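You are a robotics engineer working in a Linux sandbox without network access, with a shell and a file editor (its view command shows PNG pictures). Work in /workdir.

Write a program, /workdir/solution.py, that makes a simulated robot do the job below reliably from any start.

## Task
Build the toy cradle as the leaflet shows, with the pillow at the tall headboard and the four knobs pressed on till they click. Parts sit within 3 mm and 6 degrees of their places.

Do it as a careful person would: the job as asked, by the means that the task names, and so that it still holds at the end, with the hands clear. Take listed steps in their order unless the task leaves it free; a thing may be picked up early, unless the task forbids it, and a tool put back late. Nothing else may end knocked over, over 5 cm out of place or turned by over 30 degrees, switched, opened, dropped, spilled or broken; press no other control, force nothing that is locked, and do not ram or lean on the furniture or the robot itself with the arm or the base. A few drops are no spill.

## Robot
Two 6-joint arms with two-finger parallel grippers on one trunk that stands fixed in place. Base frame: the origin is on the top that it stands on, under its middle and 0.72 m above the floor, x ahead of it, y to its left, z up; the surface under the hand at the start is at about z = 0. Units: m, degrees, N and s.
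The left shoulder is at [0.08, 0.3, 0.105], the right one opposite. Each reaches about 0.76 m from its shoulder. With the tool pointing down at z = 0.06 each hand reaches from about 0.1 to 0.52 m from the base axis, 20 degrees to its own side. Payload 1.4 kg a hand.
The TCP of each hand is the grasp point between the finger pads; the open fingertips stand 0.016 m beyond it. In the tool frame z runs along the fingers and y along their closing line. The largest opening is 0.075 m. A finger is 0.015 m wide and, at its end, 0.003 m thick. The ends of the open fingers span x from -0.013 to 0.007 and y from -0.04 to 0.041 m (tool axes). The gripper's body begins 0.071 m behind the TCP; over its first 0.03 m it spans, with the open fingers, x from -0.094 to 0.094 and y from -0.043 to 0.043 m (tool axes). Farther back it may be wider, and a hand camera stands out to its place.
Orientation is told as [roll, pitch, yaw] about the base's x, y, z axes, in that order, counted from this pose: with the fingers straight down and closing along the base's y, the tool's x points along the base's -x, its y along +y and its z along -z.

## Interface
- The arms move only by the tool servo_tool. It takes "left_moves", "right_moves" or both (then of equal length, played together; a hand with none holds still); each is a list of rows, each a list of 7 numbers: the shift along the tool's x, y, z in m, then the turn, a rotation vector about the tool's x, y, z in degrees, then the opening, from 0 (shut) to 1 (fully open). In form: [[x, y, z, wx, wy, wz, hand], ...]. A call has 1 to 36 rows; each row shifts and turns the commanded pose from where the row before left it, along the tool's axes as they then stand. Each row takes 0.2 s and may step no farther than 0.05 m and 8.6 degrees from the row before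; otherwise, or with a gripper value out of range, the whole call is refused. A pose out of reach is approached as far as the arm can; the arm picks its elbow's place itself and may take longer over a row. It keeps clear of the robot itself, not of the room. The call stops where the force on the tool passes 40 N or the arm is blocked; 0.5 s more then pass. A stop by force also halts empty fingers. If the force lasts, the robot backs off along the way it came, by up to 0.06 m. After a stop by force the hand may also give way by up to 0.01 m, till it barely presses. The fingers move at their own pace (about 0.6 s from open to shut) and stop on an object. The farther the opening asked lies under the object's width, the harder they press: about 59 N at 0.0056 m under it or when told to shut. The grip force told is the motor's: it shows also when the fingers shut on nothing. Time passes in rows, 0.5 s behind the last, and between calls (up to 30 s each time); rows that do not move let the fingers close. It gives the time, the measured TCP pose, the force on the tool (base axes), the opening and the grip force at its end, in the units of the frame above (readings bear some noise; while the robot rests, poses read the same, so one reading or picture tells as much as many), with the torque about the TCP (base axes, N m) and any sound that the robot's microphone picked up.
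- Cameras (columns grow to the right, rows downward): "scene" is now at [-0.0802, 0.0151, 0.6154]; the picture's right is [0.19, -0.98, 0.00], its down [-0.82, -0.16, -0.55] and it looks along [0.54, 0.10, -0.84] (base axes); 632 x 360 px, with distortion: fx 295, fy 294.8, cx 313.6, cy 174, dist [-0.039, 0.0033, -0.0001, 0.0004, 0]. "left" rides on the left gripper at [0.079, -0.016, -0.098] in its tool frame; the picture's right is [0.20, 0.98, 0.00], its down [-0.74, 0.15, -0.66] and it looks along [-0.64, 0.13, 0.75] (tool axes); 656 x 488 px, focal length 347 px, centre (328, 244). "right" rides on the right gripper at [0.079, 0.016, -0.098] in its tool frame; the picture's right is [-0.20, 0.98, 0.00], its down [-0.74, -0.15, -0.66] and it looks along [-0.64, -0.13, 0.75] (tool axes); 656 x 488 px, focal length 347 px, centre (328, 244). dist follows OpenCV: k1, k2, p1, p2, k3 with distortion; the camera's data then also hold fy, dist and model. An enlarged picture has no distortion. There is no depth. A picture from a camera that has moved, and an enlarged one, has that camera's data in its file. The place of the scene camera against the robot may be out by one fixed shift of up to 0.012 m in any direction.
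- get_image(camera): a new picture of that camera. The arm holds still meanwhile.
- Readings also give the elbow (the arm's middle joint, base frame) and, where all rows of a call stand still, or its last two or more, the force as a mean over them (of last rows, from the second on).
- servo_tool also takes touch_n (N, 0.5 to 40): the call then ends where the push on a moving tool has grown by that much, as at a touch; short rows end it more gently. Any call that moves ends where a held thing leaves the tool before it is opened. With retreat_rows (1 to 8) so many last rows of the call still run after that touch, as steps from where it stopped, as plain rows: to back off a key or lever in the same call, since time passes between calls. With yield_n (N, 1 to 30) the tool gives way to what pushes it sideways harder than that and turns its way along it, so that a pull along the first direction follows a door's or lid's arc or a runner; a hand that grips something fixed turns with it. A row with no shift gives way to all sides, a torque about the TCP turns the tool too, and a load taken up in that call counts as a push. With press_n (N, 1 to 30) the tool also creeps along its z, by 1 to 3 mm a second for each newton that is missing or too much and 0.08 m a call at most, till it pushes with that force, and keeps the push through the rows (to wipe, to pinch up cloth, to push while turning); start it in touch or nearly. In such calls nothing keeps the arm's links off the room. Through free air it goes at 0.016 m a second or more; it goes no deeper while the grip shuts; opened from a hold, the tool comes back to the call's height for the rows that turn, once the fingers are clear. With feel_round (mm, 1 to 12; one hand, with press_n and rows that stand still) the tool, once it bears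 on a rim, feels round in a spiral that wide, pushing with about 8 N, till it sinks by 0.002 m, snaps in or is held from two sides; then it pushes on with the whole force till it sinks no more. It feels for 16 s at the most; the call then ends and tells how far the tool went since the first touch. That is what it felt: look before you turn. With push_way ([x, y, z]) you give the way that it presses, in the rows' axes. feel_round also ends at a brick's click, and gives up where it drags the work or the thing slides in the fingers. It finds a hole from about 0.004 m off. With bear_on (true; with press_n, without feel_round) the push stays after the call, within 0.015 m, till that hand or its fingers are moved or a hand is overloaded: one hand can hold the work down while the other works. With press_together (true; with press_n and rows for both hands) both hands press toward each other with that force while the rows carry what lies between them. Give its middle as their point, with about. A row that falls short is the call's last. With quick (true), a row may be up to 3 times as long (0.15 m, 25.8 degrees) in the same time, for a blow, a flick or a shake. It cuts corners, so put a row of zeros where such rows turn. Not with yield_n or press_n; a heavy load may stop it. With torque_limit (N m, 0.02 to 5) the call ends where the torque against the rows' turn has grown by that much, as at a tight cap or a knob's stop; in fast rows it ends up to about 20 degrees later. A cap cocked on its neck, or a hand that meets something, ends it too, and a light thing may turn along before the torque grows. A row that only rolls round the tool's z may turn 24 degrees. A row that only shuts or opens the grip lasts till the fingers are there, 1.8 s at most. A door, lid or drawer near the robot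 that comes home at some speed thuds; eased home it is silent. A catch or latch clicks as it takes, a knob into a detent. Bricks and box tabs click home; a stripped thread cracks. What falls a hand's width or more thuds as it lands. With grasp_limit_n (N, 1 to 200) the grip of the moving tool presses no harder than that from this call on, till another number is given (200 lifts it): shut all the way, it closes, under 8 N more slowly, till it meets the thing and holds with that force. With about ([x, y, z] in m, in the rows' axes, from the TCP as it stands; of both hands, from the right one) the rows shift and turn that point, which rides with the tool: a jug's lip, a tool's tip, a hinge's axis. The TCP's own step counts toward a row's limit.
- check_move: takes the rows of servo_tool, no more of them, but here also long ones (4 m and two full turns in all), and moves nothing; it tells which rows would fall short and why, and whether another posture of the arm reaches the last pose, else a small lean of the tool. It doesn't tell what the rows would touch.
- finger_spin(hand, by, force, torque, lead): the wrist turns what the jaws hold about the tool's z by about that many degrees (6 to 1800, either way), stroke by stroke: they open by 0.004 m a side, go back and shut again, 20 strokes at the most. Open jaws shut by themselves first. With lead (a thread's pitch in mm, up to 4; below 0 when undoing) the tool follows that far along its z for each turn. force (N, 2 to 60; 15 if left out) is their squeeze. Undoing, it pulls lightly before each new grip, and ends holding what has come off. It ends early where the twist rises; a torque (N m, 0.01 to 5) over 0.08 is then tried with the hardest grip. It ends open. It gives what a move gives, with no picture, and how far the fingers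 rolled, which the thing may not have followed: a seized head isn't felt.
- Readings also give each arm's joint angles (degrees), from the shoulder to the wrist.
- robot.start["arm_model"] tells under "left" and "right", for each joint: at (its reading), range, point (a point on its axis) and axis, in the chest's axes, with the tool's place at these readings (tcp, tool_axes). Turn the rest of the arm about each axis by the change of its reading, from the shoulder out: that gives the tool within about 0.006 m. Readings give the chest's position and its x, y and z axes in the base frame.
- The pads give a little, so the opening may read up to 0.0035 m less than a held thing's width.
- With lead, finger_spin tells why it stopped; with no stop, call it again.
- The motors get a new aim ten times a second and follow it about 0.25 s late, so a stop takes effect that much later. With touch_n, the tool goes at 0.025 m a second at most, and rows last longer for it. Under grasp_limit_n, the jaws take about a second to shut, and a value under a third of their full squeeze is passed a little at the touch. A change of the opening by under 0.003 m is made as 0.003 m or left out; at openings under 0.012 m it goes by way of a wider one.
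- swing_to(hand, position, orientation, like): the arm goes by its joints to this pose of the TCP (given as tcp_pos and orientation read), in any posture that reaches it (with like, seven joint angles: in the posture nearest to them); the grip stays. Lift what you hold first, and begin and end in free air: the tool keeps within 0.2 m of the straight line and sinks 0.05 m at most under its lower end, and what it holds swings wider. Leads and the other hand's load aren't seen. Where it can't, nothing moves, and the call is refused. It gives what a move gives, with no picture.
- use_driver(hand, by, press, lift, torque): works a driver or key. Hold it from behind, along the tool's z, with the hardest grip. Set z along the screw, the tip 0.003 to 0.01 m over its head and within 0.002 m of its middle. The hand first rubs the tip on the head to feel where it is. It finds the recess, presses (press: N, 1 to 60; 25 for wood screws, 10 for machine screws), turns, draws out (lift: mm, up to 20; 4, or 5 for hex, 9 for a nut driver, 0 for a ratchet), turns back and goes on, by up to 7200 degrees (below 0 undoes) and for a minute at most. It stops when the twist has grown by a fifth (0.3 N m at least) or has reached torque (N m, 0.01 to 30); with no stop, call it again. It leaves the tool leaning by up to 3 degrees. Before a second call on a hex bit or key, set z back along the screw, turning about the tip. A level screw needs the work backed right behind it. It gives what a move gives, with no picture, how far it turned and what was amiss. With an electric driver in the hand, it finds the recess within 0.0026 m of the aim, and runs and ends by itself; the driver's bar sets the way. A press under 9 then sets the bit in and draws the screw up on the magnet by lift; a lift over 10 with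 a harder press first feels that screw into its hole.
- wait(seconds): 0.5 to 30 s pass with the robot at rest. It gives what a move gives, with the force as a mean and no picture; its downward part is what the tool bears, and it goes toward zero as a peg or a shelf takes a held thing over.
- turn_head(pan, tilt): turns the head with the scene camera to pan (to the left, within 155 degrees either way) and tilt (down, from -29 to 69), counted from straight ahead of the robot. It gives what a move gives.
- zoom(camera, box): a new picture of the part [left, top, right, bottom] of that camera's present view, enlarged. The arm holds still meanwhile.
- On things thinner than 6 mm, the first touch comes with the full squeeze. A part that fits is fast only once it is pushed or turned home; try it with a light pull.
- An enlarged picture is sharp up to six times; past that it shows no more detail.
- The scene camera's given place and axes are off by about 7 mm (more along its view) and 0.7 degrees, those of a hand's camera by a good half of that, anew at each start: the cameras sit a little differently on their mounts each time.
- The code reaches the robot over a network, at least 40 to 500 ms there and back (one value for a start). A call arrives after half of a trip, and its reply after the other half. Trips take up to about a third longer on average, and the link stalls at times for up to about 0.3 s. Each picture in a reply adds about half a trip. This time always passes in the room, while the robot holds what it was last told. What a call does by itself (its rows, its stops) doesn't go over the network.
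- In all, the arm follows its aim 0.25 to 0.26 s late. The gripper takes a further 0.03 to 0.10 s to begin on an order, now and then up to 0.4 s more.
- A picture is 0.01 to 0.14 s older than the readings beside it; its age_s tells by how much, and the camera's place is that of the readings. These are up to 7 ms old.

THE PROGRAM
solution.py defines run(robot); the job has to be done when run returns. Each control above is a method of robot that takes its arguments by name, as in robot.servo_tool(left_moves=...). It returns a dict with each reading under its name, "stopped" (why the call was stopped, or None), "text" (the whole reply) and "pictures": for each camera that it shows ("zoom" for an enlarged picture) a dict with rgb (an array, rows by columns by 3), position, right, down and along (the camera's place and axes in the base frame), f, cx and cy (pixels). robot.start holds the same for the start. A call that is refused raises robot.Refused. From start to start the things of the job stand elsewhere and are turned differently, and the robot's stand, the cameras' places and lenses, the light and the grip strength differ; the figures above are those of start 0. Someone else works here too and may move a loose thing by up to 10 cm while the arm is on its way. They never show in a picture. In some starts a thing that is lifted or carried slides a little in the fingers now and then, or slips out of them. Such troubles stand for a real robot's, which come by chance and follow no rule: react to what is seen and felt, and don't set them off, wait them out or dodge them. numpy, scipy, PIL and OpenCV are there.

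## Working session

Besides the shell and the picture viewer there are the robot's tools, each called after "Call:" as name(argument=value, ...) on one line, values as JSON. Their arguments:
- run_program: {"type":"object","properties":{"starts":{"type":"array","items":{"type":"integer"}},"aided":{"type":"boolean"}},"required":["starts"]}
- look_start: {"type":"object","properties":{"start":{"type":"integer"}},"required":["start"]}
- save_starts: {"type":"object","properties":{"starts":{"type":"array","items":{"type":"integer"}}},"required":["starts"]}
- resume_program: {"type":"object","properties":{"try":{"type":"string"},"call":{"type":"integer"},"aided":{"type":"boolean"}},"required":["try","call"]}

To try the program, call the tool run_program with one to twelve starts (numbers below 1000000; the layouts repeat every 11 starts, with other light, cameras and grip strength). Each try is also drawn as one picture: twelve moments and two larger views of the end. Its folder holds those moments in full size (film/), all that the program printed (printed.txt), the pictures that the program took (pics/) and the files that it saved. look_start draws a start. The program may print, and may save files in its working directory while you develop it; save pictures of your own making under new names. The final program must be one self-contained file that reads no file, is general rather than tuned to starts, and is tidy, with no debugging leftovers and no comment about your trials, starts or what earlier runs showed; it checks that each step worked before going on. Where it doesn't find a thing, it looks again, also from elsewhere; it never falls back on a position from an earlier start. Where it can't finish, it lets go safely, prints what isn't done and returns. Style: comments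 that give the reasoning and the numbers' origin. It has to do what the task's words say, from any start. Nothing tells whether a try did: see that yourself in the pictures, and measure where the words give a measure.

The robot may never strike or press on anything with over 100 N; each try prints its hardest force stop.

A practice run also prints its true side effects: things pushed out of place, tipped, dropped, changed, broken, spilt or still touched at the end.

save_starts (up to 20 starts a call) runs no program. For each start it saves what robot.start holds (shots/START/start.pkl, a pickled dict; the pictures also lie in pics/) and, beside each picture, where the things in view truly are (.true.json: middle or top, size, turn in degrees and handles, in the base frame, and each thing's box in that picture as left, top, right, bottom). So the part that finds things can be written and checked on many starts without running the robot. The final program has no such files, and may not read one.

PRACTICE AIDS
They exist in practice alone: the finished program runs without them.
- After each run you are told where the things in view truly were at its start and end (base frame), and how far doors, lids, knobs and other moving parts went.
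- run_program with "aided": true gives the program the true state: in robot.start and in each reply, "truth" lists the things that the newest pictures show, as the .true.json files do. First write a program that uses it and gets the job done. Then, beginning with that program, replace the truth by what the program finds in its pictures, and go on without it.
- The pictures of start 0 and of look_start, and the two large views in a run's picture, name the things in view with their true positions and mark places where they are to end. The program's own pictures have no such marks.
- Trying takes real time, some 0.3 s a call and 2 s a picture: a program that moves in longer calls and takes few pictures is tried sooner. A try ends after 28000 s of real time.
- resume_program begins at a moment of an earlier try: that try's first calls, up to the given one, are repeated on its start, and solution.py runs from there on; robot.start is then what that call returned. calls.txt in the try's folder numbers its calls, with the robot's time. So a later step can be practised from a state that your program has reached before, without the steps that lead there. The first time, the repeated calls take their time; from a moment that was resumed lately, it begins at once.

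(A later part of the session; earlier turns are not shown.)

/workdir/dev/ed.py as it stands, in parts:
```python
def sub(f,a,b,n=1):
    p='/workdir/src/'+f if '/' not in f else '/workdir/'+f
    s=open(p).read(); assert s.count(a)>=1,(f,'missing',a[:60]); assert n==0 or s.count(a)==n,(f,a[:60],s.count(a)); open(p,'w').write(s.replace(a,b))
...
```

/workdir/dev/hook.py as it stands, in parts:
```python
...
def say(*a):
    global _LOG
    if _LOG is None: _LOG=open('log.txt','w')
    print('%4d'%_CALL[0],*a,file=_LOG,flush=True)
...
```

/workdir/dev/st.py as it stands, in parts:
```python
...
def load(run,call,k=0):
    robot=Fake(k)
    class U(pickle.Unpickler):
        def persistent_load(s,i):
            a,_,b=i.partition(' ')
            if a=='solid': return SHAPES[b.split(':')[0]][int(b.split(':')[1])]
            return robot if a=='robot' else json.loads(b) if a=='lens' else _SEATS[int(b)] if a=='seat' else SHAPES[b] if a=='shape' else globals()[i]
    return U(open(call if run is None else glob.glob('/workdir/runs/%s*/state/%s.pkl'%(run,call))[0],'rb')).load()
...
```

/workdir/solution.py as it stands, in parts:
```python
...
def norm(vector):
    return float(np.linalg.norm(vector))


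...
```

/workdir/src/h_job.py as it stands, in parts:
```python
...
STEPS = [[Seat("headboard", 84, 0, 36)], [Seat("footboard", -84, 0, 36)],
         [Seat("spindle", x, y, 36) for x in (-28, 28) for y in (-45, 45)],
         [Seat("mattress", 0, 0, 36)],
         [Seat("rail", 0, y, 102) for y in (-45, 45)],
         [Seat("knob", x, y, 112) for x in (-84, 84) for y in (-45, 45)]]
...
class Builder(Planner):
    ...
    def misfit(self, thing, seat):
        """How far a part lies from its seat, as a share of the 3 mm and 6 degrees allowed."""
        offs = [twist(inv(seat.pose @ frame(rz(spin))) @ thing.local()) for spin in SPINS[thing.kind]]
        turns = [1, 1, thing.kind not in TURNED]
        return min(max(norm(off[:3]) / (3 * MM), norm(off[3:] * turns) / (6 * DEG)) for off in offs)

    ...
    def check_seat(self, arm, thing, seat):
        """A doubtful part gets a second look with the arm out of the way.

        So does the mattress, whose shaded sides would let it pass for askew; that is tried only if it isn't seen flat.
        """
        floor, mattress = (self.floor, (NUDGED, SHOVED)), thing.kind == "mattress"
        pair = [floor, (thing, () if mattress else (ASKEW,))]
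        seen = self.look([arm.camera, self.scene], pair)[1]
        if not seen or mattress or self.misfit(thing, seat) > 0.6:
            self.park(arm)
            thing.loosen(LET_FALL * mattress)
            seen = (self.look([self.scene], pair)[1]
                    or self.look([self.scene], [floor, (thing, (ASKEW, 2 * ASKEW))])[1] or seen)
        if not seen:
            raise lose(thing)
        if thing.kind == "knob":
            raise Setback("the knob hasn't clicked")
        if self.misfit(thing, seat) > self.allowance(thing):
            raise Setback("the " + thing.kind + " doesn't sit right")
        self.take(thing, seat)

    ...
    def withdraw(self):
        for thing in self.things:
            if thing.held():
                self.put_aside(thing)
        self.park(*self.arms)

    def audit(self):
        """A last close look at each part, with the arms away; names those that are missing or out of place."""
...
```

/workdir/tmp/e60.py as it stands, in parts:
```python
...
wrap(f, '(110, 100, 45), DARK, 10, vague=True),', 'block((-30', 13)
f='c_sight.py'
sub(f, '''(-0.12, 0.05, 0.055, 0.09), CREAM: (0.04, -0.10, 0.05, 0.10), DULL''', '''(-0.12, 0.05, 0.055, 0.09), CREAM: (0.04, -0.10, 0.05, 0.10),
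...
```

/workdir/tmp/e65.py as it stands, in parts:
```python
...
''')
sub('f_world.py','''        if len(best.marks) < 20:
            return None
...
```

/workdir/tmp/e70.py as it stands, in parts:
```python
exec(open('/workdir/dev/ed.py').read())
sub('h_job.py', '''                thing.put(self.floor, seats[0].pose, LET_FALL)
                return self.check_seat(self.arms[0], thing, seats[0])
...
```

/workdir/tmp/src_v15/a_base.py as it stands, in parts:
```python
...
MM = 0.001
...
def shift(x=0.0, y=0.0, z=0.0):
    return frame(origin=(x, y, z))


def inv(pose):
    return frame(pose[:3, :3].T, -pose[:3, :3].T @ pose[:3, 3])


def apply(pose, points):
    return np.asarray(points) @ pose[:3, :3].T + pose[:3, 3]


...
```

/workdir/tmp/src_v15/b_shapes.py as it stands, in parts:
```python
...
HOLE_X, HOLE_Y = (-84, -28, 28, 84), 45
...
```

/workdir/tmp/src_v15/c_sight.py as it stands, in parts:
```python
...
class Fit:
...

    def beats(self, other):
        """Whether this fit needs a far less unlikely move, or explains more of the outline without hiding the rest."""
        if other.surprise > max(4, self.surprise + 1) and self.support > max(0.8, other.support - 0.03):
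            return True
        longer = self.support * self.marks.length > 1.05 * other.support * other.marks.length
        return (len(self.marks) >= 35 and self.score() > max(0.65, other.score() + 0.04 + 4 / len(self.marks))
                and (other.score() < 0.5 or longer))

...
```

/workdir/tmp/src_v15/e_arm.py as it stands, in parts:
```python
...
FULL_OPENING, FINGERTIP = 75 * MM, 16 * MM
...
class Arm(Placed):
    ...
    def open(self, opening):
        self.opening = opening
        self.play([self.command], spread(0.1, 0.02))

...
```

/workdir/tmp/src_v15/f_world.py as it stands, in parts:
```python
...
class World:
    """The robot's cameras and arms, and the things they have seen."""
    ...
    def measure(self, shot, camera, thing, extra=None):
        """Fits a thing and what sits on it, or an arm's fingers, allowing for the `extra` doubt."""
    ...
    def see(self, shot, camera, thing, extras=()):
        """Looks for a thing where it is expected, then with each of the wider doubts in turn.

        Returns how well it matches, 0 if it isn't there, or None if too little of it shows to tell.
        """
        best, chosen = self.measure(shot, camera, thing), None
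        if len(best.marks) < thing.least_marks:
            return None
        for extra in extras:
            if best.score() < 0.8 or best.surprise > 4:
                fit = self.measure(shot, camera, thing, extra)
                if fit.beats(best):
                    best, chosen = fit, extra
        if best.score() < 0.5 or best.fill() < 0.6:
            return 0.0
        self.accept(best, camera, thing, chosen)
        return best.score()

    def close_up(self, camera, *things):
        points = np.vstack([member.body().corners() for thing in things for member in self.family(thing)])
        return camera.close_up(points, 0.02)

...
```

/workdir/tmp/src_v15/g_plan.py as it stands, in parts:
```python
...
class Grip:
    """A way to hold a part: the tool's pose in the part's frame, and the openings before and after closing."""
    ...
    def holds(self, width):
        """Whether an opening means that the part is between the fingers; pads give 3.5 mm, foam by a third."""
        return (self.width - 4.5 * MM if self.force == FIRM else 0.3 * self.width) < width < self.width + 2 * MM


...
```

```bash
cd /workdir; cat > tmp/t23.py <<'EOF'
import pickle,numpy as np,collections
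R=pickle.load(open('tmp/al1.pkl','rb'))+pickle.load(open('tmp/al2.pkl','rb'))
S=lambda l,s:l*(2*s-1)
print(len(R))
G=collections.defaultdict(list)
for run,n,cam,stage,(t,a,b) in R:
    cam='scene' if cam=='scene' else 'hand'
    for x in (a,b): G[cam,stage].append((S(*t),S(*x),t[1],x[1],run,n))
for k,v in sorted(G.items()):
    d=np.array([x[:4] for x in v])
    line='%-22s n=%3d true sup %.2f(min %.2f) alias sup %.2f |'%(k,len(v),d[:,2].mean(),d[:,2].min(),d[:,3].mean())
    for f,c in((1.05,20),(1.1,30),(1.2,40)):
        fa=(d[:,1]>f*d[:,0]+c)&(d[:,3]>.8); hit=(d[:,0]>f*d[:,1]+c)&(d[:,2]>.8)
        line+=' false %2d hit %.2f |'%(fa.sum(),hit.mean())
    print(line)
for k,v in G.items():
    for x in v:
        if x[1]>1.05*x[0]+20 and x[3]>.8: print(k,np.round(x[:4],2),x[4:])
EOF
python3 tmp/t23.py
```

```text
315
('hand', 'FIT rail')   n=142 true sup 0.98(min 0.88) alias sup 0.81 | false  6 hit 0.96 | false  6 hit 0.96 | false  6 hit 0.96 |
('hand', 'PICK rail')  n=184 true sup 0.98(min 0.70) alias sup 0.78 | false 34 hit 0.74 | false 34 hit 0.73 | false 31 hit 0.71 |
('hand', 'grasp w')    n= 32 true sup 0.99(min 0.97) alias sup 0.79 | false  3 hit 0.91 | false  3 hit 0.91 | false  1 hit 0.91 |
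('hand', 'sink h')     n= 32 true sup 0.99(min 0.92) alias sup 0.86 | false 12 hit 0.62 | false 12 hit 0.62 | false 12 hit 0.62 |
('scene', '')          n= 36 true sup 0.98(min 0.80) alias sup 0.78 | false  0 hit 0.94 | false  0 hit 0.94 | false  0 hit 0.94 |
('scene', 'AUDIT')     n= 32 true sup 0.94(min 0.78) alias sup 0.73 | false  0 hit 0.91 | false  0 hit 0.84 | false  0 hit 0.81 |
('scene', 'FIT rail')  n= 80 true sup 0.95(min 0.76) alias sup 0.61 | false  0 hit 0.91 | false  0 hit 0.90 | false  0 hit 0.88 |
('scene', 'PICK rail') n= 42 true sup 0.99(min 0.93) alias sup 0.75 | false  0 hit 1.00 | false  0 hit 0.98 | false  0 hit 0.93 |
('scene', 'grasp w')   n= 24 true sup 1.00(min 0.98) alias sup 0.73 | false  0 hit 0.96 | false  0 hit 0.92 | false  0 hit 0.88 |
('scene', 'sink h')    n= 26 true sup 0.99(min 0.90) alias sup 0.68 | false  0 hit 0.92 | false  0 hit 0.92 | false  0 hit 0.88 |
('hand', 'PICK rail') [8.160e+02 2.056e+03 8.900e-01 9.700e-01] ('061_start76', 256)
('hand', 'PICK rail') [8.640e+02 1.092e+03 9.200e-01 9.400e-01] ('061_start76', 257)
('hand', 'PICK rail') [8.440e+02 1.056e+03 9.500e-01 9.500e-01] ('061_start76', 258)
('hand', 'PICK rail') [6.48e+02 1.02e+03 1.00e+00 9.70e-01] ('061_start76', 284)
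('hand', 'PICK rail') [220.   284.     0.75   0.82] ('051_start51', 237)
('hand', 'PICK rail') [9.040e+02 1.408e+03 9.900e-01 9.700e-01] ('051_start51', 240)
('hand', 'PICK rail') [9.40000e+02 1.89222e+03 9.90000e-01 9.70000e-01] ('051_start51', 242)
('hand', 'PICK rail') [8.96000e+02 1.94825e+03 9.80000e-01 9.70000e-01] ('051_start51', 243)
('hand', 'PICK rail') [248.   320.     0.76   0.81] ('051_start51', 271)
('hand', 'PICK rail') [8.68e+02 1.38e+03 9.60e-01 9.60e-01] ('051_start51', 274)
('hand', 'PICK rail') [9.560e+02 1.992e+03 1.000e+00 9.800e-01] ('051_start51', 276)
('hand', 'PICK rail') [9.600e+02 1.984e+03 9.900e-01 9.800e-01] ('051_start51', 277)
('hand', 'PICK rail') [9.52000e+02 1.92416e+03 1.00000e+00 9.80000e-01] ('051_start51', 278)
('hand', 'PICK rail') [628.   964.     1.     0.97] ('051_start52', 246)
('hand', 'PICK rail') [628.   956.     1.     0.97] ('051_start52', 247)
('hand', 'PICK rail') [704.   940.     1.     0.97] ('051_start52', 267)
('hand', 'PICK rail') [692.   940.     1.     0.97] ('051_start52', 268)
('hand', 'PICK rail') [7.720e+02 1.116e+03 1.000e+00 9.700e-01] ('055_start64', 280)
('hand', 'PICK rail') [7.680e+02 1.132e+03 1.000e+00 9.700e-01] ('055_start64', 281)
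('hand', 'PICK rail') [7.760e+02 1.144e+03 1.000e+00 9.800e-01] ('055_start64', 282)
('hand', 'PICK rail') [476.   632.     1.     0.96] ('055_start64', 284)
('hand', 'PICK rail') [504.   644.     1.     0.96] ('055_start64', 285)
('hand', 'PICK rail') [8.04e+02 1.76e+03 1.00e+00 9.80e-01] ('055_start64', 286)
('hand', 'PICK rail') [508.   884.     1.     0.97] ('055_start64', 314)
('hand', 'PICK rail') [508.   884.     1.     0.97] ('055_start64', 315)
('hand', 'PICK rail') [9.160e+02 1.684e+03 1.000e+00 9.800e-01] ('051_start54', 250)
('hand', 'PICK rail') [7.960e+02 1.532e+03 1.000e+00 9.800e-01] ('051_start54', 280)
('hand', 'PICK rail') [7.72e+02 1.12e+03 1.00e+00 9.70e-01] ('045_start33', 235)
('hand', 'PICK rail') [7.720e+02 1.124e+03 1.000e+00 9.800e-01] ('045_start33', 236)
('hand', 'PICK rail') [7.560e+02 1.316e+03 1.000e+00 9.800e-01] ('045_start35', 294)
('hand', 'PICK rail') [8.600e+02 1.592e+03 1.000e+00 9.800e-01] ('045_start35', 295)
('hand', 'PICK rail') [7.840e+02 1.548e+03 9.900e-01 9.700e-01] ('045_start35', 296)
('hand', 'PICK rail') [440.   684.     1.     0.96] ('045_start35', 318)
('hand', 'PICK rail') [436.   684.     1.     0.96] ('045_start35', 319)
('hand', 'grasp w') [652.   756.     0.98   0.97] ('051_start51', 244)
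('hand', 'grasp w') [640.   736.     0.97   0.96] ('051_start51', 279)
('hand', 'grasp w') [6.400e+02 1.236e+03 1.000e+00 9.800e-01] ('045_start35', 297)
('hand', 'FIT rail') [552.   740.     1.     0.96] ('061_start76', 272)
('hand', 'FIT rail') [544.   724.     1.     0.97] ('061_start76', 276)
('hand', 'FIT rail') [504.   684.     1.     0.96] ('051_start54', 287)
('hand', 'FIT rail') [3.20e+02 9.92e+02 8.80e-01 9.80e-01] ('045_start35', 302)
('hand', 'FIT rail') [4.080e+02 1.008e+03 9.600e-01 9.500e-01] ('045_start35', 306)
('hand', 'FIT rail') [3.72e+02 1.02e+03 9.20e-01 9.80e-01] ('045_start35', 310)
('hand', 'sink h') [596.   888.     1.     0.99] ('061_start76', 280)
('hand', 'sink h') [528.   764.     0.97   1.  ] ('061_start76', 305)
('hand', 'sink h') [420. 564.   1.   1.] ('051_start51', 267)
('hand', 'sink h') [620.   924.     1.     0.99] ('051_start51', 299)
('hand', 'sink h') [5.880e+02 1.216e+03 9.800e-01 9.800e-01] ('051_start52', 263)
('hand', 'sink h') [5.000e+02 1.204e+03 9.900e-01 1.000e+00] ('051_start52', 306)
('hand', 'sink h') [432. 964.   1.   1.] ('055_start64', 310)
('hand', 'sink h') [2.80e+02 9.36e+02 9.20e-01 1.00e+00] ('055_start64', 341)
('hand', 'sink h') [492.   656.     1.     0.99] ('051_start54', 274)
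('hand', 'sink h') [392.   556.     0.99   1.  ] ('051_start54', 303)
('hand', 'sink h') [4.280e+02 1.108e+03 9.900e-01 9.900e-01] ('045_start33', 261)
('hand', 'sink h') [376.   740.     1.     0.98] ('045_start35', 314)
```

```bash
cd /workdir; cat > tmp/e71.py <<'EOF'
exec(open('/workdir/dev/ed.py').read())
sub('c_sight.py', '''    def beats(self, other):
''', '''    def balance(self):
        """The pixels of outline that found an edge, less those that didn't."""
        return self.marks.length * (2 * self.support - 1)

    def beats(self, other):
''')
sub('f_world.py', '''        if len(best.marks) < thing.least_marks:
            return None
        for extra in extras:
''', '''        if len(best.marks) < thing.least_marks:
            return None
        if thing.kind == "rail" and camera is self.scene:
            best = self.count_holes(shot, thing, best)
        for extra in extras:
''')
sub('f_world.py', '''    def close_up(self, camera, *things):
''', '''    def count_holes(self, shot, rail, fit):
        """Moves a rail along by one hole if it fits clearly better there, and gives the fit that holds.

        A hand's camera looks along the rail and can't tell one hole from the next; the head's sees the ends.
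        """
        local, pitch = rail.local(), (HOLE_X[1] - HOLE_X[0]) * MM
        for side in (-1, 1):
            self.belief.value[rail] = local @ shift(x=side * pitch)
            other = self.measure(shot, self.scene, rail)
            if other.support > 0.8 and other.balance() > 1.1 * max(fit.balance(), 50) + 30:
                return other
        self.belief.value[rail] = local
        return fit

    def close_up(self, camera, *things):
''')
EOF
python3 tmp/e71.py
cat > dev/x_alias.py <<'EOF'
# dev only: each rail is believed one hole off and unchecked, the first till it is gripped, the second till it is let go
class _Done(Exception): pass
_BLIND=[None]; _DONE=[]
_adv0=Builder.advance
def _adv(w,step):
    if STEPS.index(step)>=5: w.withdraw(); w.audit(); raise _Done('reached the knobs')
    return _adv0(w,step)
Builder.advance=_adv
_ch0=World.count_holes
def _ch(w,shot,rail,fit):
    if _BLIND[0] is rail: return fit
    r=_ch0(w,shot,rail,fit)
    if r is not fit: say('NOTE recount %.0f -> %.0f'%(fit.balance(),r.balance()))
    return r
World.count_holes=_ch
_seize0=Builder.seize
def _seize(w,source,arm,grip):
    t=source.thing
    if t.kind=='rail' and t not in _DONE:
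        # grip one hole further along, then forget that
        _DONE.append(t); side=1 if len(_DONE)==1 else -1
        grip=Grip(shift(x=side*.056-apply(grip.hold,[0,0,FINGERTIP])[0])@grip.hold,grip.width,grip.cost,grip.opening,grip.force)
        pose=source.best(arm,grip)[1]
        if pose is None: say('NOTE no such grip'); return _seize0(w,source,arm,grip)
        spin=(inv(t.pose())@pose)[0,0]
        _seize0(w,source,arm,grip)
        w.belief.value[t]=t.local()@shift(x=side*spin*.056); say('NOTE miscount',side)
        if len(_DONE)==2: _BLIND[0]=t
        return
    return _seize0(w,source,arm,grip)
Builder.seize=_seize
_rel0=Builder.release
def _rel(w,*a): _rel0(w,*a); _BLIND[0]=None
Builder.release=_rel
EOF
echo "061_start76 302" > dev/resume.txt; python3 build.py dev dev/x_alias.py
```

```text
2422 lines
```

Call:
resume_program(try="061_start76", call=302)

```text
start 76: the program ran to its end; ended at 1310 s after 265 calls; force stops 0; side effects: none; picture: runs/066_start76/film.png
truly, at the start (base frame, m): cradle floor middle [0.201, 0.088, 0.018], turned -14.0 degrees; footboard middle [0.246, 0.376, 0.053], turned -68.0 degrees; spindle middle [0.237, 0.318, 0.048], turned -68.0 degrees; spindle middle [0.293, 0.341, 0.048], turned -68.0 degrees; spindle middle [0.255, 0.275, 0.048], turned -68.0 degrees; spindle middle [0.31, 0.298, 0.048], turned -68.0 degrees; cradle mattress middle [0.426, -0.136, 0.013], turned 94.0 degrees; cradle rail middle [0.228, -0.149, 0.005], turned -16.0 degrees; cradle rail middle [0.216, -0.061, 0.005], turned -16.0 degrees; cradle knob middle [0.421, 0.003, 0.012], turned -118.0 degrees; cradle knob middle [0.234, -0.219, 0.012], turned 11.0 degrees; cradle knob middle [0.458, -0.276, 0.012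], turned -149.0 degrees; cradle knob middle [0.302, -0.326, 0.012], turned -142.0 degrees; peg holder middle [0.254, 0.356, 0.008], turned -68.0 degrees; soother middle [0.388, 0.49, 0.015], turned -90.0 degrees; parts holder middle [0.388, 0.555, 0.006], turned -90.0 degrees
truly, at the end (base frame, m): cradle floor middle [0.201, 0.088, 0.018], turned -13.0 degrees; headboard middle [0.119, 0.108, 0.074], turned 167.0 degrees; footboard middle [0.283, 0.069, 0.073], turned 167.0 degrees; spindle middle [0.163, 0.051, 0.068], turned -89.0 degrees; spindle middle [0.239, 0.125, 0.068], turned -118.0 degrees; spindle middle [0.218, 0.038, 0.068], turned -88.0 degrees; spindle middle [0.184, 0.138, 0.068], turned -118.0 degrees; cradle mattress middle [0.202, 0.088, 0.049], turned -14.0 degrees; cradle rail middle [0.191, 0.045, 0.107], turned 167.0 degrees; cradle rail middle [0.211, 0.132, 0.107], turned -13.0 degrees; cradle knob middle [0.421, 0.003, 0.012], turned -118.0 degrees; cradle knob middle [0.234, -0.219, 0.012], turned 11.0 degrees; cradle knob middle [0.458, -0.276, 0.012], turned -149.0 degrees; cradle knob middle [0.302, -0.326, 0.012], turned -142.0 degrees; right doll leg middle [0.22, 0.555, 0.016], turned -90.0 degrees; left doll leg middle [0.296, 0.555, 0.016], turned -90.0 degrees
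CRASH _Done('reached the knobs')
```

```bash
cd /workdir; ./dl 066
```

```text
 304 stopover 5.403451502103254
 304 PICK mattress right cost 1.2 tilt 20 at [0. 0. 7.] (428.3 -132.6 -0.0 yaw -84.2 lean 0.0)
 329 FIT mattress [ 0.  0. 36.]
 354   misfit 0.55 mattress [-1.51 -0.66 -0.12 -0.02 -0.34  0.14]
 354 SITS mattress floor (195.1 83.8 -0.0 yaw 168.0 lean 0.0)  | 
 354 PICK rail left cost 0.6 tilt 10 at [0.  0.  3.5] (213.5 -65.1 -0.0 yaw 165.6 lean 0.0)
 372 NOTE miscount 1
 376 !! fetch Setback the rail isn't seen in the hand 
 380 FIT rail [  0. -45. 102.]
 385 NOTE recount 48 -> 116
 385 !! fit_in Setback the rail has slid in the fingers 
 389 FIT rail [  0. -45. 102.]
 412   misfit 0.22 rail [-0.38  0.16  0.42 -1.27 -0.3   0.08]
 412   misfit 0.22 rail [-0.38  0.16  0.42 -1.27 -0.3   0.08]
 412 SITS rail floor (194.6 83.6 -0.0 yaw 167.9 lean 0.0)  | 
 412 PICK rail left cost 1.0 tilt 20 at [0.  0.  3.5] (226.9 -153.0 -0.0 yaw 164.8 lean 0.0)
 431 NOTE miscount -1
 434 FIT rail [  0.  45. 102.]
 465 !! sink Setback a part sticks above its seat 
 470 FIT rail [  0.  45. 102.]
 499 NOTE recount 124 -> 192
 499   misfit 18.42 rail [ 55.16  -2.    -2.33 -11.13   0.66  -0.17]
 501   misfit 18.44 rail [ 55.24  -1.88  -1.84 -11.05   0.46  -0.17]
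 501 !! check_seat Setback the rail doesn't sit right 
 503   misfit 18.44 rail [ 55.24  -1.88  -1.84 -11.05   0.46  -0.17]
 503   misfit 18.44 rail [ 55.24  -1.88  -1.84 -11.05   0.46  -0.17]
 503 PICK rail right cost 1.4 tilt 10 at [0.  0.  3.5] (131.2 53.1 100.2 yaw 167.7 lean 11.1)
 527 FIT rail [  0.  45. 102.]
 556   misfit 0.46 rail [ -0.13  -1.01  -0.93   0.22  -1.57 179.88]
 556   misfit 0.46 rail [ -0.13  -1.01  -0.93   0.22  -1.57 179.88]
 556 SITS rail floor (193.8 83.9 -0.0 yaw 167.8 lean 0.0)  | 
 559   misfit 0.10 headboard [ -0.03  -0.07  -0.3    0.41   0.1  179.95]
 560   misfit 0.13 footboard [  0.14  -0.38   0.03   0.09  -0.18 179.96]
 561   misfit 0.13 spindle [  -0.17    0.22   -0.05   -0.99   -0.77 -179.98]
 562   misfit 0.14 spindle [-0.05 -0.42  0.07 -0.43 -0.09 -0.02]
 563   misfit 0.07 spindle [ -0.05  -0.05   0.01  -0.69  -0.14 179.96]
 564   misfit 0.14 spindle [ 0.22 -0.34 -0.05 -0.13 -0.17 -0.03]
 565   misfit 0.37 mattress [-0.88  0.36 -0.59 -0.73 -1.21  0.11]
 566   misfit 0.58 rail [ -0.44  -1.63  -0.03   0.42   5.46 179.87]
 567   misfit 0.08 rail [-0.14  0.17  0.06 -0.03 -0.05  0.14]
 567 NOTE audit ['knob not fitted', 'knob not fitted', 'knob not fitted', 'knob not fitted']
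 567 !! advance _Done reached the knobs Traceback (most recent call last):
 567 END clock 1307.7 cpu 25
```

```bash
cd /workdir; cat > tmp/e72.py <<'EOF'
exec(open('/workdir/dev/ed.py').read())
sub('h_job.py', '''        """A doubtful part gets a second look with the arm out of the way.

        So does the mattress, whose shaded sides would let it pass for askew; that is tried only if it isn't seen flat.
''', '''        """A doubtful part gets a second look with the arm out of the way, and so does a rail, to show its ends.

        So does the mattress, whose shaded sides would let it pass for askew; that is tried only if it isn't seen flat.
''')
sub('h_job.py', '''        if not seen or mattress or self.misfit(thing, seat) > 0.6:
''', '''        if not seen or thing.kind in ("rail", "mattress") or self.misfit(thing, seat) > 0.6:
''')
sub('f_world.py', '''        A hand's camera looks along the rail and can't tell one hole from the next; the head's sees the ends.
''', '''        A hand's camera looks along the rail and can't tell one hole from the next; the head's sees the ends.
        Two fits of the same rail differ by less than a tenth of their outline and 30 pixels.
''')
EOF
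python3 tmp/e72.py; rm -f dev/resume.txt; python3 build.py; cp solution.py tmp/solution_v16.py; rm -rf tmp/src_v16; cp -r src tmp/src_v16; md5sum solution.py; awk 'length>120' solution.py | wc -l; python3 -c "import ast;ast.parse(open('solution.py').read())"; diff tmp/solution_v15.py solution.py
cat > chk.py <<'EOF'
# chk.py: reads "truly, at the end" lines on stdin and measures each part against its place on the floor
import sys,re,numpy as np
SEAT={'headboard':[(84,0,74)],'footboard':[(-84,0,73)],'spindle':[(x,y,68) for x in(-28,28) for y in(-45,45)],'mattress':[(0,0,49)],
      'rail':[(0,y,107) for y in(-45,45)],'knob':[(x,y,124) for x in(-84,84) for y in(-45,45)]}
for l in sys.stdin:
    T=[(m[0],np.array(eval(m[1]))*1000,float(m[2])) for m in re.findall(r'(\w+) middle (\[.*?\]), turned (\S+) deg',l)]
    if not T: continue
    _,c,a=next(t for t in T if t[0]=='floor'); h=next(t for t in T if t[0]=='headboard')[1]
    if (h-c)[:2]@[np.cos(np.radians(a)),np.sin(np.radians(a))]<0: a+=180
    r=np.radians(a); R=np.array([[np.cos(r),np.sin(r),0],[-np.sin(r),np.cos(r),0],[0,0,1]]); out=[]
    for k,S in SEAT.items():
        P=[t for t in T if t[0]==k]; d=[np.linalg.norm(np.array(S)-R@(p-c*[1,1,0]),axis=1) for _,p,_ in P]
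        turn=max([abs((y-a)%360-180) if k=='mattress' else abs((y-a+90)%180-90) for _,_,y in P],default=0)*(k not in('knob','spindle'))
        out.append('%s %d/%d %.1fmm %.0fdeg'%(k,len({x.argmin() for x in d}),len(S),max([x.min() for x in d],default=0),turn))
    print(l[:3],' | '.join(out))
EOF
```

```text
2261 lines
d1e7caf2b2a485629c9424185619f4f6  solution.py
0
578a579,582
>     def balance(self):
>         """The pixels of outline that found an edge, less those that didn't."""
>         return self.marks.length * (2 * self.support - 1)
> 
1086a1091,1092
>         if thing.kind == "rail" and camera is self.scene:
>             best = self.count_holes(shot, thing, best)
1096a1103,1117
>     def count_holes(self, shot, rail, fit):
>         """Moves a rail along by one hole if it fits clearly better there, and gives the fit that holds.
> 
>         A hand's camera looks along the rail and can't tell one hole from the next; the head's sees the ends.
>         Two fits of the same rail differ by less than a tenth of their outline and 30 pixels.
>         """
>         local, pitch = rail.local(), (HOLE_X[1] - HOLE_X[0]) * MM
>         for side in (-1, 1):
>             self.belief.value[rail] = local @ shift(x=side * pitch)
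>             other = self.measure(shot, self.scene, rail)
>             if other.support > 0.8 and other.balance() > 1.1 * max(fit.balance(), 50) + 30:
>                 return other
>         self.belief.value[rail] = local
>         return fit
> 
2031c2052
<         """A doubtful part gets a second look with the arm out of the way.
---
>         """A doubtful part gets a second look with the arm out of the way, and so does a rail, to show its ends.
2038c2059
<         if not seen or mattress or self.misfit(thing, seat) > 0.6:
---
>         if not seen or thing.kind in ("rail", "mattress") or self.misfit(thing, seat) > 0.6:
```

Call:
run_program(starts=[84,85,86,87,88])

```text
start 84: the program crashed; ended at 2 s after 3 calls; force stops 0; side effects: none; picture: runs/067_start84/film.png
truly, at the start (base frame, m): cradle floor middle [0.287, -0.144, 0.018], turned 137.0 degrees; headboard middle [0.258, 0.171, 0.054], turned -87.0 degrees; footboard middle [0.261, 0.122, 0.053], turned -87.0 degrees; spindle middle [0.234, 0.07, 0.048], turned -87.0 degrees; spindle middle [0.294, 0.073, 0.048], turned -87.0 degrees; spindle middle [0.237, 0.024, 0.048], turned -87.0 degrees; spindle middle [0.297, 0.027, 0.048], turned -87.0 degrees; cradle mattress middle [0.495, -0.482, 0.013], turned -172.0 degrees; cradle rail middle [0.233, -0.375, 0.005], turned -102.0 degrees; cradle rail middle [0.319, -0.396, 0.005], turned -89.0 degrees; cradle knob middle [0.378, -0.304, 0.012], turned 34.0 degrees; cradle knob middle [0.4, -0.378, 0.012], turned 128.0 degrees; cradle knob middle [0.149, -0.445, 0.012], turned -116.0 degrees; cradle knob middle [0.245, -0.554, 0.012], turned 78.0 degrees; voice drum middle [0.438, 0.285, 0.025], turned -90.0 degrees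; steel weight middle [0.438, 0.33, 0.025], turned -90.0 degrees
truly, at the end (base frame, m): cradle floor middle [0.287, -0.144, 0.018], turned 137.0 degrees; headboard middle [0.258, 0.171, 0.054], turned -87.0 degrees; footboard middle [0.261, 0.122, 0.053], turned -87.0 degrees; spindle middle [0.234, 0.07, 0.048], turned -87.0 degrees; spindle middle [0.294, 0.073, 0.048], turned -87.0 degrees; spindle middle [0.237, 0.024, 0.048], turned -87.0 degrees; spindle middle [0.297, 0.027, 0.048], turned -87.0 degrees; cradle mattress middle [0.495, -0.482, 0.013], turned -172.0 degrees; cradle rail middle [0.233, -0.375, 0.005], turned -102.0 degrees; cradle rail middle [0.319, -0.396, 0.005], turned -89.0 degrees; cradle knob middle [0.378, -0.304, 0.012], turned 34.0 degrees; cradle knob middle [0.4, -0.378, 0.012], turned 128.0 degrees; cradle knob middle [0.149, -0.445, 0.012], turned -116.0 degrees; cradle knob middle [0.245, -0.554, 0.012], turned 78.0 degrees; voice drum middle [0.438, 0.285, 0.025], turned -90.0 degrees; steel weight middle [0.438, 0.33, 0.025], turned -90.0 degrees
Traceback (most recent call last):
  File "solution.py", line 2261, in run
    Builder(robot).build()
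    ~~~~~~~~~~~~~~~~~~~~^^
  File "solution.py", line 2254, in build
    trouble = self.persist(self.survey, lambda: self.floor.found, 3)
  File "solution.py", line 2190, in persist
    task()
    ~~~~^^
  File "solution.py", line 1717, in survey
    self.see(arm.camera.whole(), arm.camera, arm)
    ~~~~~~~~^^^^^^^^^^^^^^^^^^^^^^^^^^^^^^^^^^^^^
  File "solution.py", line 1091, in see
    if thing.kind == "rail" and camera is self.scene:
       ^^^^^^^^^^
AttributeError: 'Arm' object has no attribute 'kind'

start 85: the program crashed; ended at 1 s after 3 calls; force stops 0; side effects: none; picture: runs/067_start85/film.png
truly, at the start (base frame, m): cradle floor middle [0.34, 0.11, 0.018], turned 92.0 degrees; headboard middle [0.335, 0.409, 0.054], turned -86.0 degrees; footboard middle [0.339, 0.359, 0.053], turned -86.0 degrees; spindle middle [0.312, 0.307, 0.048], turned -86.0 degrees; spindle middle [0.372, 0.311, 0.048], turned -86.0 degrees; spindle middle [0.315, 0.261, 0.048], turned -86.0 degrees; spindle middle [0.375, 0.265, 0.048], turned -86.0 degrees; cradle mattress middle [0.407, -0.217, 0.013], turned 118.0 degrees; cradle rail middle [0.116, 0.15, 0.005], turned 76.0 degrees; cradle rail middle [0.109, -0.07, 0.005], turned -83.0 degrees; cradle knob middle [0.171, -0.059, 0.012], turned 35.0 degrees; cradle knob middle [0.227, -0.192, 0.012], turned 55.0 degrees; cradle knob middle [0.295, -0.304, 0.012], turned 11.0 degrees; cradle knob middle [0.449, -0.331, 0.012], turned 127.0 degrees; peg holder middle [0.34, 0.338, 0.008], turned -86.0 degrees; soother middle [0.388, 0.49, 0.015], turned -90.0 degrees
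truly, at the end (base frame, m): cradle floor middle [0.34, 0.11, 0.018], turned 92.0 degrees; headboard middle [0.335, 0.409, 0.054], turned -86.0 degrees; footboard middle [0.339, 0.359, 0.053], turned -86.0 degrees; spindle middle [0.312, 0.307, 0.048], turned -86.0 degrees; spindle middle [0.372, 0.311, 0.048], turned -86.0 degrees; spindle middle [0.315, 0.261, 0.048], turned -86.0 degrees; spindle middle [0.375, 0.265, 0.048], turned -86.0 degrees; cradle mattress middle [0.407, -0.217, 0.013], turned 118.0 degrees; cradle rail middle [0.116, 0.15, 0.005], turned 76.0 degrees; cradle rail middle [0.109, -0.07, 0.005], turned -83.0 degrees; cradle knob middle [0.171, -0.059, 0.012], turned 35.0 degrees; cradle knob middle [0.227, -0.192, 0.012], turned 55.0 degrees; cradle knob middle [0.295, -0.304, 0.012], turned 11.0 degrees; cradle knob middle [0.449, -0.331, 0.012], turned 127.0 degrees; peg holder middle [0.34, 0.338, 0.008], turned -86.0 degrees; soother middle [0.388, 0.49, 0.015], turned -90.0 degrees
Traceback (most recent call last):
  File "solution.py", line 2261, in run
    Builder(robot).build()
    ~~~~~~~~~~~~~~~~~~~~^^
  File "solution.py", line 2254, in build
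    trouble = self.persist(self.survey, lambda: self.floor.found, 3)
  File "solution.py", line 2190, in persist
    task()
    ~~~~^^
  File "solution.py", line 1717, in survey
    self.see(arm.camera.whole(), arm.camera, arm)
    ~~~~~~~~^^^^^^^^^^^^^^^^^^^^^^^^^^^^^^^^^^^^^
  File "solution.py", line 1091, in see
    if thing.kind == "rail" and camera is self.scene:
       ^^^^^^^^^^
AttributeError: 'Arm' object has no attribute 'kind'

start 86: the program crashed; ended at 2 s after 3 calls; force stops 0; side effects: none; picture: runs/067_start86/film.png
truly, at the start (base frame, m): cradle floor middle [0.334, 0.077, 0.018], turned 171.0 degrees; headboard middle [0.305, 0.368, 0.054], turned -86.0 degrees; footboard middle [0.308, 0.318, 0.053], turned -86.0 degrees; spindle middle [0.281, 0.266, 0.048], turned -86.0 degrees; spindle middle [0.341, 0.27, 0.048], turned -86.0 degrees; spindle middle [0.285, 0.22, 0.048], turned -86.0 degrees; spindle middle [0.344, 0.224, 0.048], turned -86.0 degrees; cradle mattress middle [0.602, -0.307, 0.013], turned -98.0 degrees; cradle rail middle [0.203, -0.214, 0.005], turned 72.0 degrees; cradle rail middle [0.368, -0.158, 0.005], turned -90.0 degrees; cradle knob middle [0.422, -0.211, 0.012], turned -32.0 degrees; cradle knob middle [0.513, -0.22, 0.012], turned 172.0 degrees; cradle knob middle [0.331, -0.364, 0.012], turned 137.0 degrees; cradle knob middle [0.399, -0.312, 0.012], turned 42.0 degrees; peg holder middle [0.309, 0.297, 0.008], turned -86.0 degrees; soother middle [0.438, 0.44, 0.015], turned -90.0 degrees
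truly, at the end (base frame, m): cradle floor middle [0.334, 0.077, 0.018], turned 171.0 degrees; headboard middle [0.305, 0.368, 0.054], turned -86.0 degrees; footboard middle [0.308, 0.318, 0.053], turned -86.0 degrees; spindle middle [0.281, 0.266, 0.048], turned -86.0 degrees; spindle middle [0.341, 0.27, 0.048], turned -86.0 degrees; spindle middle [0.285, 0.22, 0.048], turned -86.0 degrees; spindle middle [0.344, 0.224, 0.048], turned -86.0 degrees; cradle mattress middle [0.602, -0.307, 0.013], turned -98.0 degrees; cradle rail middle [0.203, -0.214, 0.005], turned 72.0 degrees; cradle rail middle [0.368, -0.158, 0.005], turned -90.0 degrees; cradle knob middle [0.422, -0.211, 0.012], turned -32.0 degrees; cradle knob middle [0.513, -0.22, 0.012], turned 172.0 degrees; cradle knob middle [0.331, -0.364, 0.012], turned 137.0 degrees; cradle knob middle [0.399, -0.312, 0.012], turned 42.0 degrees; peg holder middle [0.309, 0.297, 0.008], turned -86.0 degrees; soother middle [0.438, 0.44, 0.015], turned -90.0 degrees
Traceback (most recent call last):
  File "solution.py", line 2261, in run
    Builder(robot).build()
    ~~~~~~~~~~~~~~~~~~~~^^
  File "solution.py", line 2254, in build
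    trouble = self.persist(self.survey, lambda: self.floor.found, 3)
  File "solution.py", line 2190, in persist
    task()
    ~~~~^^
  File "solution.py", line 1717, in survey
    self.see(arm.camera.whole(), arm.camera, arm)
    ~~~~~~~~^^^^^^^^^^^^^^^^^^^^^^^^^^^^^^^^^^^^^
  File "solution.py", line 1091, in see
    if thing.kind == "rail" and camera is self.scene:
       ^^^^^^^^^^
AttributeError: 'Arm' object has no attribute 'kind'

start 87: the program crashed; ended at 2 s after 3 calls; force stops 0; side effects: none; picture: runs/067_start87/film.png
truly, at the start (base frame, m): cradle floor middle [0.201, 0.088, 0.018], turned -14.0 degrees; footboard middle [0.246, 0.376, 0.053], turned -68.0 degrees; spindle middle [0.237, 0.318, 0.048], turned -68.0 degrees; spindle middle [0.293, 0.341, 0.048], turned -68.0 degrees; spindle middle [0.255, 0.275, 0.048], turned -68.0 degrees; spindle middle [0.31, 0.298, 0.048], turned -68.0 degrees; cradle mattress middle [0.426, -0.136, 0.013], turned 94.0 degrees; cradle rail middle [0.228, -0.149, 0.005], turned -16.0 degrees; cradle rail middle [0.216, -0.061, 0.005], turned -16.0 degrees; cradle knob middle [0.421, 0.003, 0.012], turned -118.0 degrees; cradle knob middle [0.234, -0.219, 0.012], turned 11.0 degrees; cradle knob middle [0.458, -0.276, 0.012], turned -149.0 degrees; cradle knob middle [0.302, -0.326, 0.012], turned -142.0 degrees; peg holder middle [0.254, 0.356, 0.008], turned -68.0 degrees; soother middle [0.388, 0.49, 0.015], turned -90.0 degrees; parts holder middle [0.388, 0.555, 0.006], turned -90.0 degrees
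truly, at the end (base frame, m): cradle floor middle [0.201, 0.088, 0.018], turned -14.0 degrees; footboard middle [0.246, 0.376, 0.053], turned -68.0 degrees; spindle middle [0.237, 0.318, 0.048], turned -68.0 degrees; spindle middle [0.293, 0.341, 0.048], turned -68.0 degrees; spindle middle [0.255, 0.275, 0.048], turned -68.0 degrees; spindle middle [0.31, 0.298, 0.048], turned -68.0 degrees; cradle mattress middle [0.426, -0.136, 0.013], turned 94.0 degrees; cradle rail middle [0.228, -0.149, 0.005], turned -16.0 degrees; cradle rail middle [0.216, -0.061, 0.005], turned -16.0 degrees; cradle knob middle [0.421, 0.003, 0.012], turned -118.0 degrees; cradle knob middle [0.234, -0.219, 0.012], turned 11.0 degrees; cradle knob middle [0.458, -0.276, 0.012], turned -149.0 degrees; cradle knob middle [0.302, -0.326, 0.012], turned -142.0 degrees; peg holder middle [0.254, 0.356, 0.008], turned -68.0 degrees; soother middle [0.388, 0.49, 0.015], turned -90.0 degrees; parts holder middle [0.388, 0.555, 0.006], turned -90.0 degrees
Traceback (most recent call last):
  File "solution.py", line 2261, in run
    Builder(robot).build()
    ~~~~~~~~~~~~~~~~~~~~^^
  File "solution.py", line 2254, in build
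    trouble = self.persist(self.survey, lambda: self.floor.found, 3)
  File "solution.py", line 2190, in persist
    task()
    ~~~~^^
  File "solution.py", line 1717, in survey
    self.see(arm.camera.whole(), arm.camera, arm)
    ~~~~~~~~^^^^^^^^^^^^^^^^^^^^^^^^^^^^^^^^^^^^^
  File "solution.py", line 1091, in see
    if thing.kind == "rail" and camera is self.scene:
       ^^^^^^^^^^
AttributeError: 'Arm' object has no attribute 'kind'

start 88: the program crashed; ended at 2 s after 3 calls; force stops 0; side effects: none; picture: runs/067_start88/film.png
truly, at the start (base frame, m): cradle floor middle [0.342, 0.091, 0.018], turned -1.0 degrees; headboard middle [0.299, 0.378, 0.054], turned -103.0 degrees; footboard middle [0.288, 0.33, 0.053], turned -103.0 degrees; spindle middle [0.248, 0.287, 0.048], turned -103.0 degrees; spindle middle [0.306, 0.274, 0.048], turned -103.0 degrees; spindle middle [0.238, 0.243, 0.048], turned -103.0 degrees; spindle middle [0.296, 0.229, 0.048], turned -103.0 degrees; cradle mattress middle [0.378, -0.371, 0.013], turned -5.0 degrees; cradle rail middle [0.163, 0.007, 0.005], turned 52.0 degrees; cradle rail middle [0.197, -0.204, 0.005], turned 67.0 degrees; cradle knob middle [0.367, -0.189, 0.012], turned 168.0 degrees; cradle knob middle [0.314, -0.223, 0.012], turned -59.0 degrees; cradle knob middle [0.427, -0.188, 0.012], turned 143.0 degrees; cradle knob middle [0.322, -0.271, 0.012], turned -168.0 degrees; peg holder middle [0.283, 0.309, 0.008], turned -103.0 degrees; soother middle [0.438, 0.44, 0.015], turned -90.0 degrees
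truly, at the end (base frame, m): cradle floor middle [0.342, 0.091, 0.018], turned -1.0 degrees; headboard middle [0.299, 0.378, 0.054], turned -103.0 degrees; footboard middle [0.288, 0.33, 0.053], turned -103.0 degrees; spindle middle [0.248, 0.287, 0.048], turned -103.0 degrees; spindle middle [0.306, 0.274, 0.048], turned -103.0 degrees; spindle middle [0.238, 0.243, 0.048], turned -103.0 degrees; spindle middle [0.296, 0.229, 0.048], turned -103.0 degrees; cradle mattress middle [0.378, -0.371, 0.013], turned -5.0 degrees; cradle rail middle [0.163, 0.007, 0.005], turned 52.0 degrees; cradle rail middle [0.197, -0.204, 0.005], turned 67.0 degrees; cradle knob middle [0.367, -0.189, 0.012], turned 168.0 degrees; cradle knob middle [0.314, -0.223, 0.012], turned -59.0 degrees; cradle knob middle [0.427, -0.188, 0.012], turned 143.0 degrees; cradle knob middle [0.322, -0.271, 0.012], turned -168.0 degrees; peg holder middle [0.283, 0.309, 0.008], turned -103.0 degrees; soother middle [0.438, 0.44, 0.015], turned -90.0 degrees
Traceback (most recent call last):
  File "solution.py", line 2261, in run
    Builder(robot).build()
    ~~~~~~~~~~~~~~~~~~~~^^
  File "solution.py", line 2254, in build
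    trouble = self.persist(self.survey, lambda: self.floor.found, 3)
  File "solution.py", line 2190, in persist
    task()
    ~~~~^^
  File "solution.py", line 1717, in survey
    self.see(arm.camera.whole(), arm.camera, arm)
    ~~~~~~~~^^^^^^^^^^^^^^^^^^^^^^^^^^^^^^^^^^^^^
  File "solution.py", line 1091, in see
    if thing.kind == "rail" and camera is self.scene:
       ^^^^^^^^^^
AttributeError: 'Arm' object has no attribute 'kind'
```

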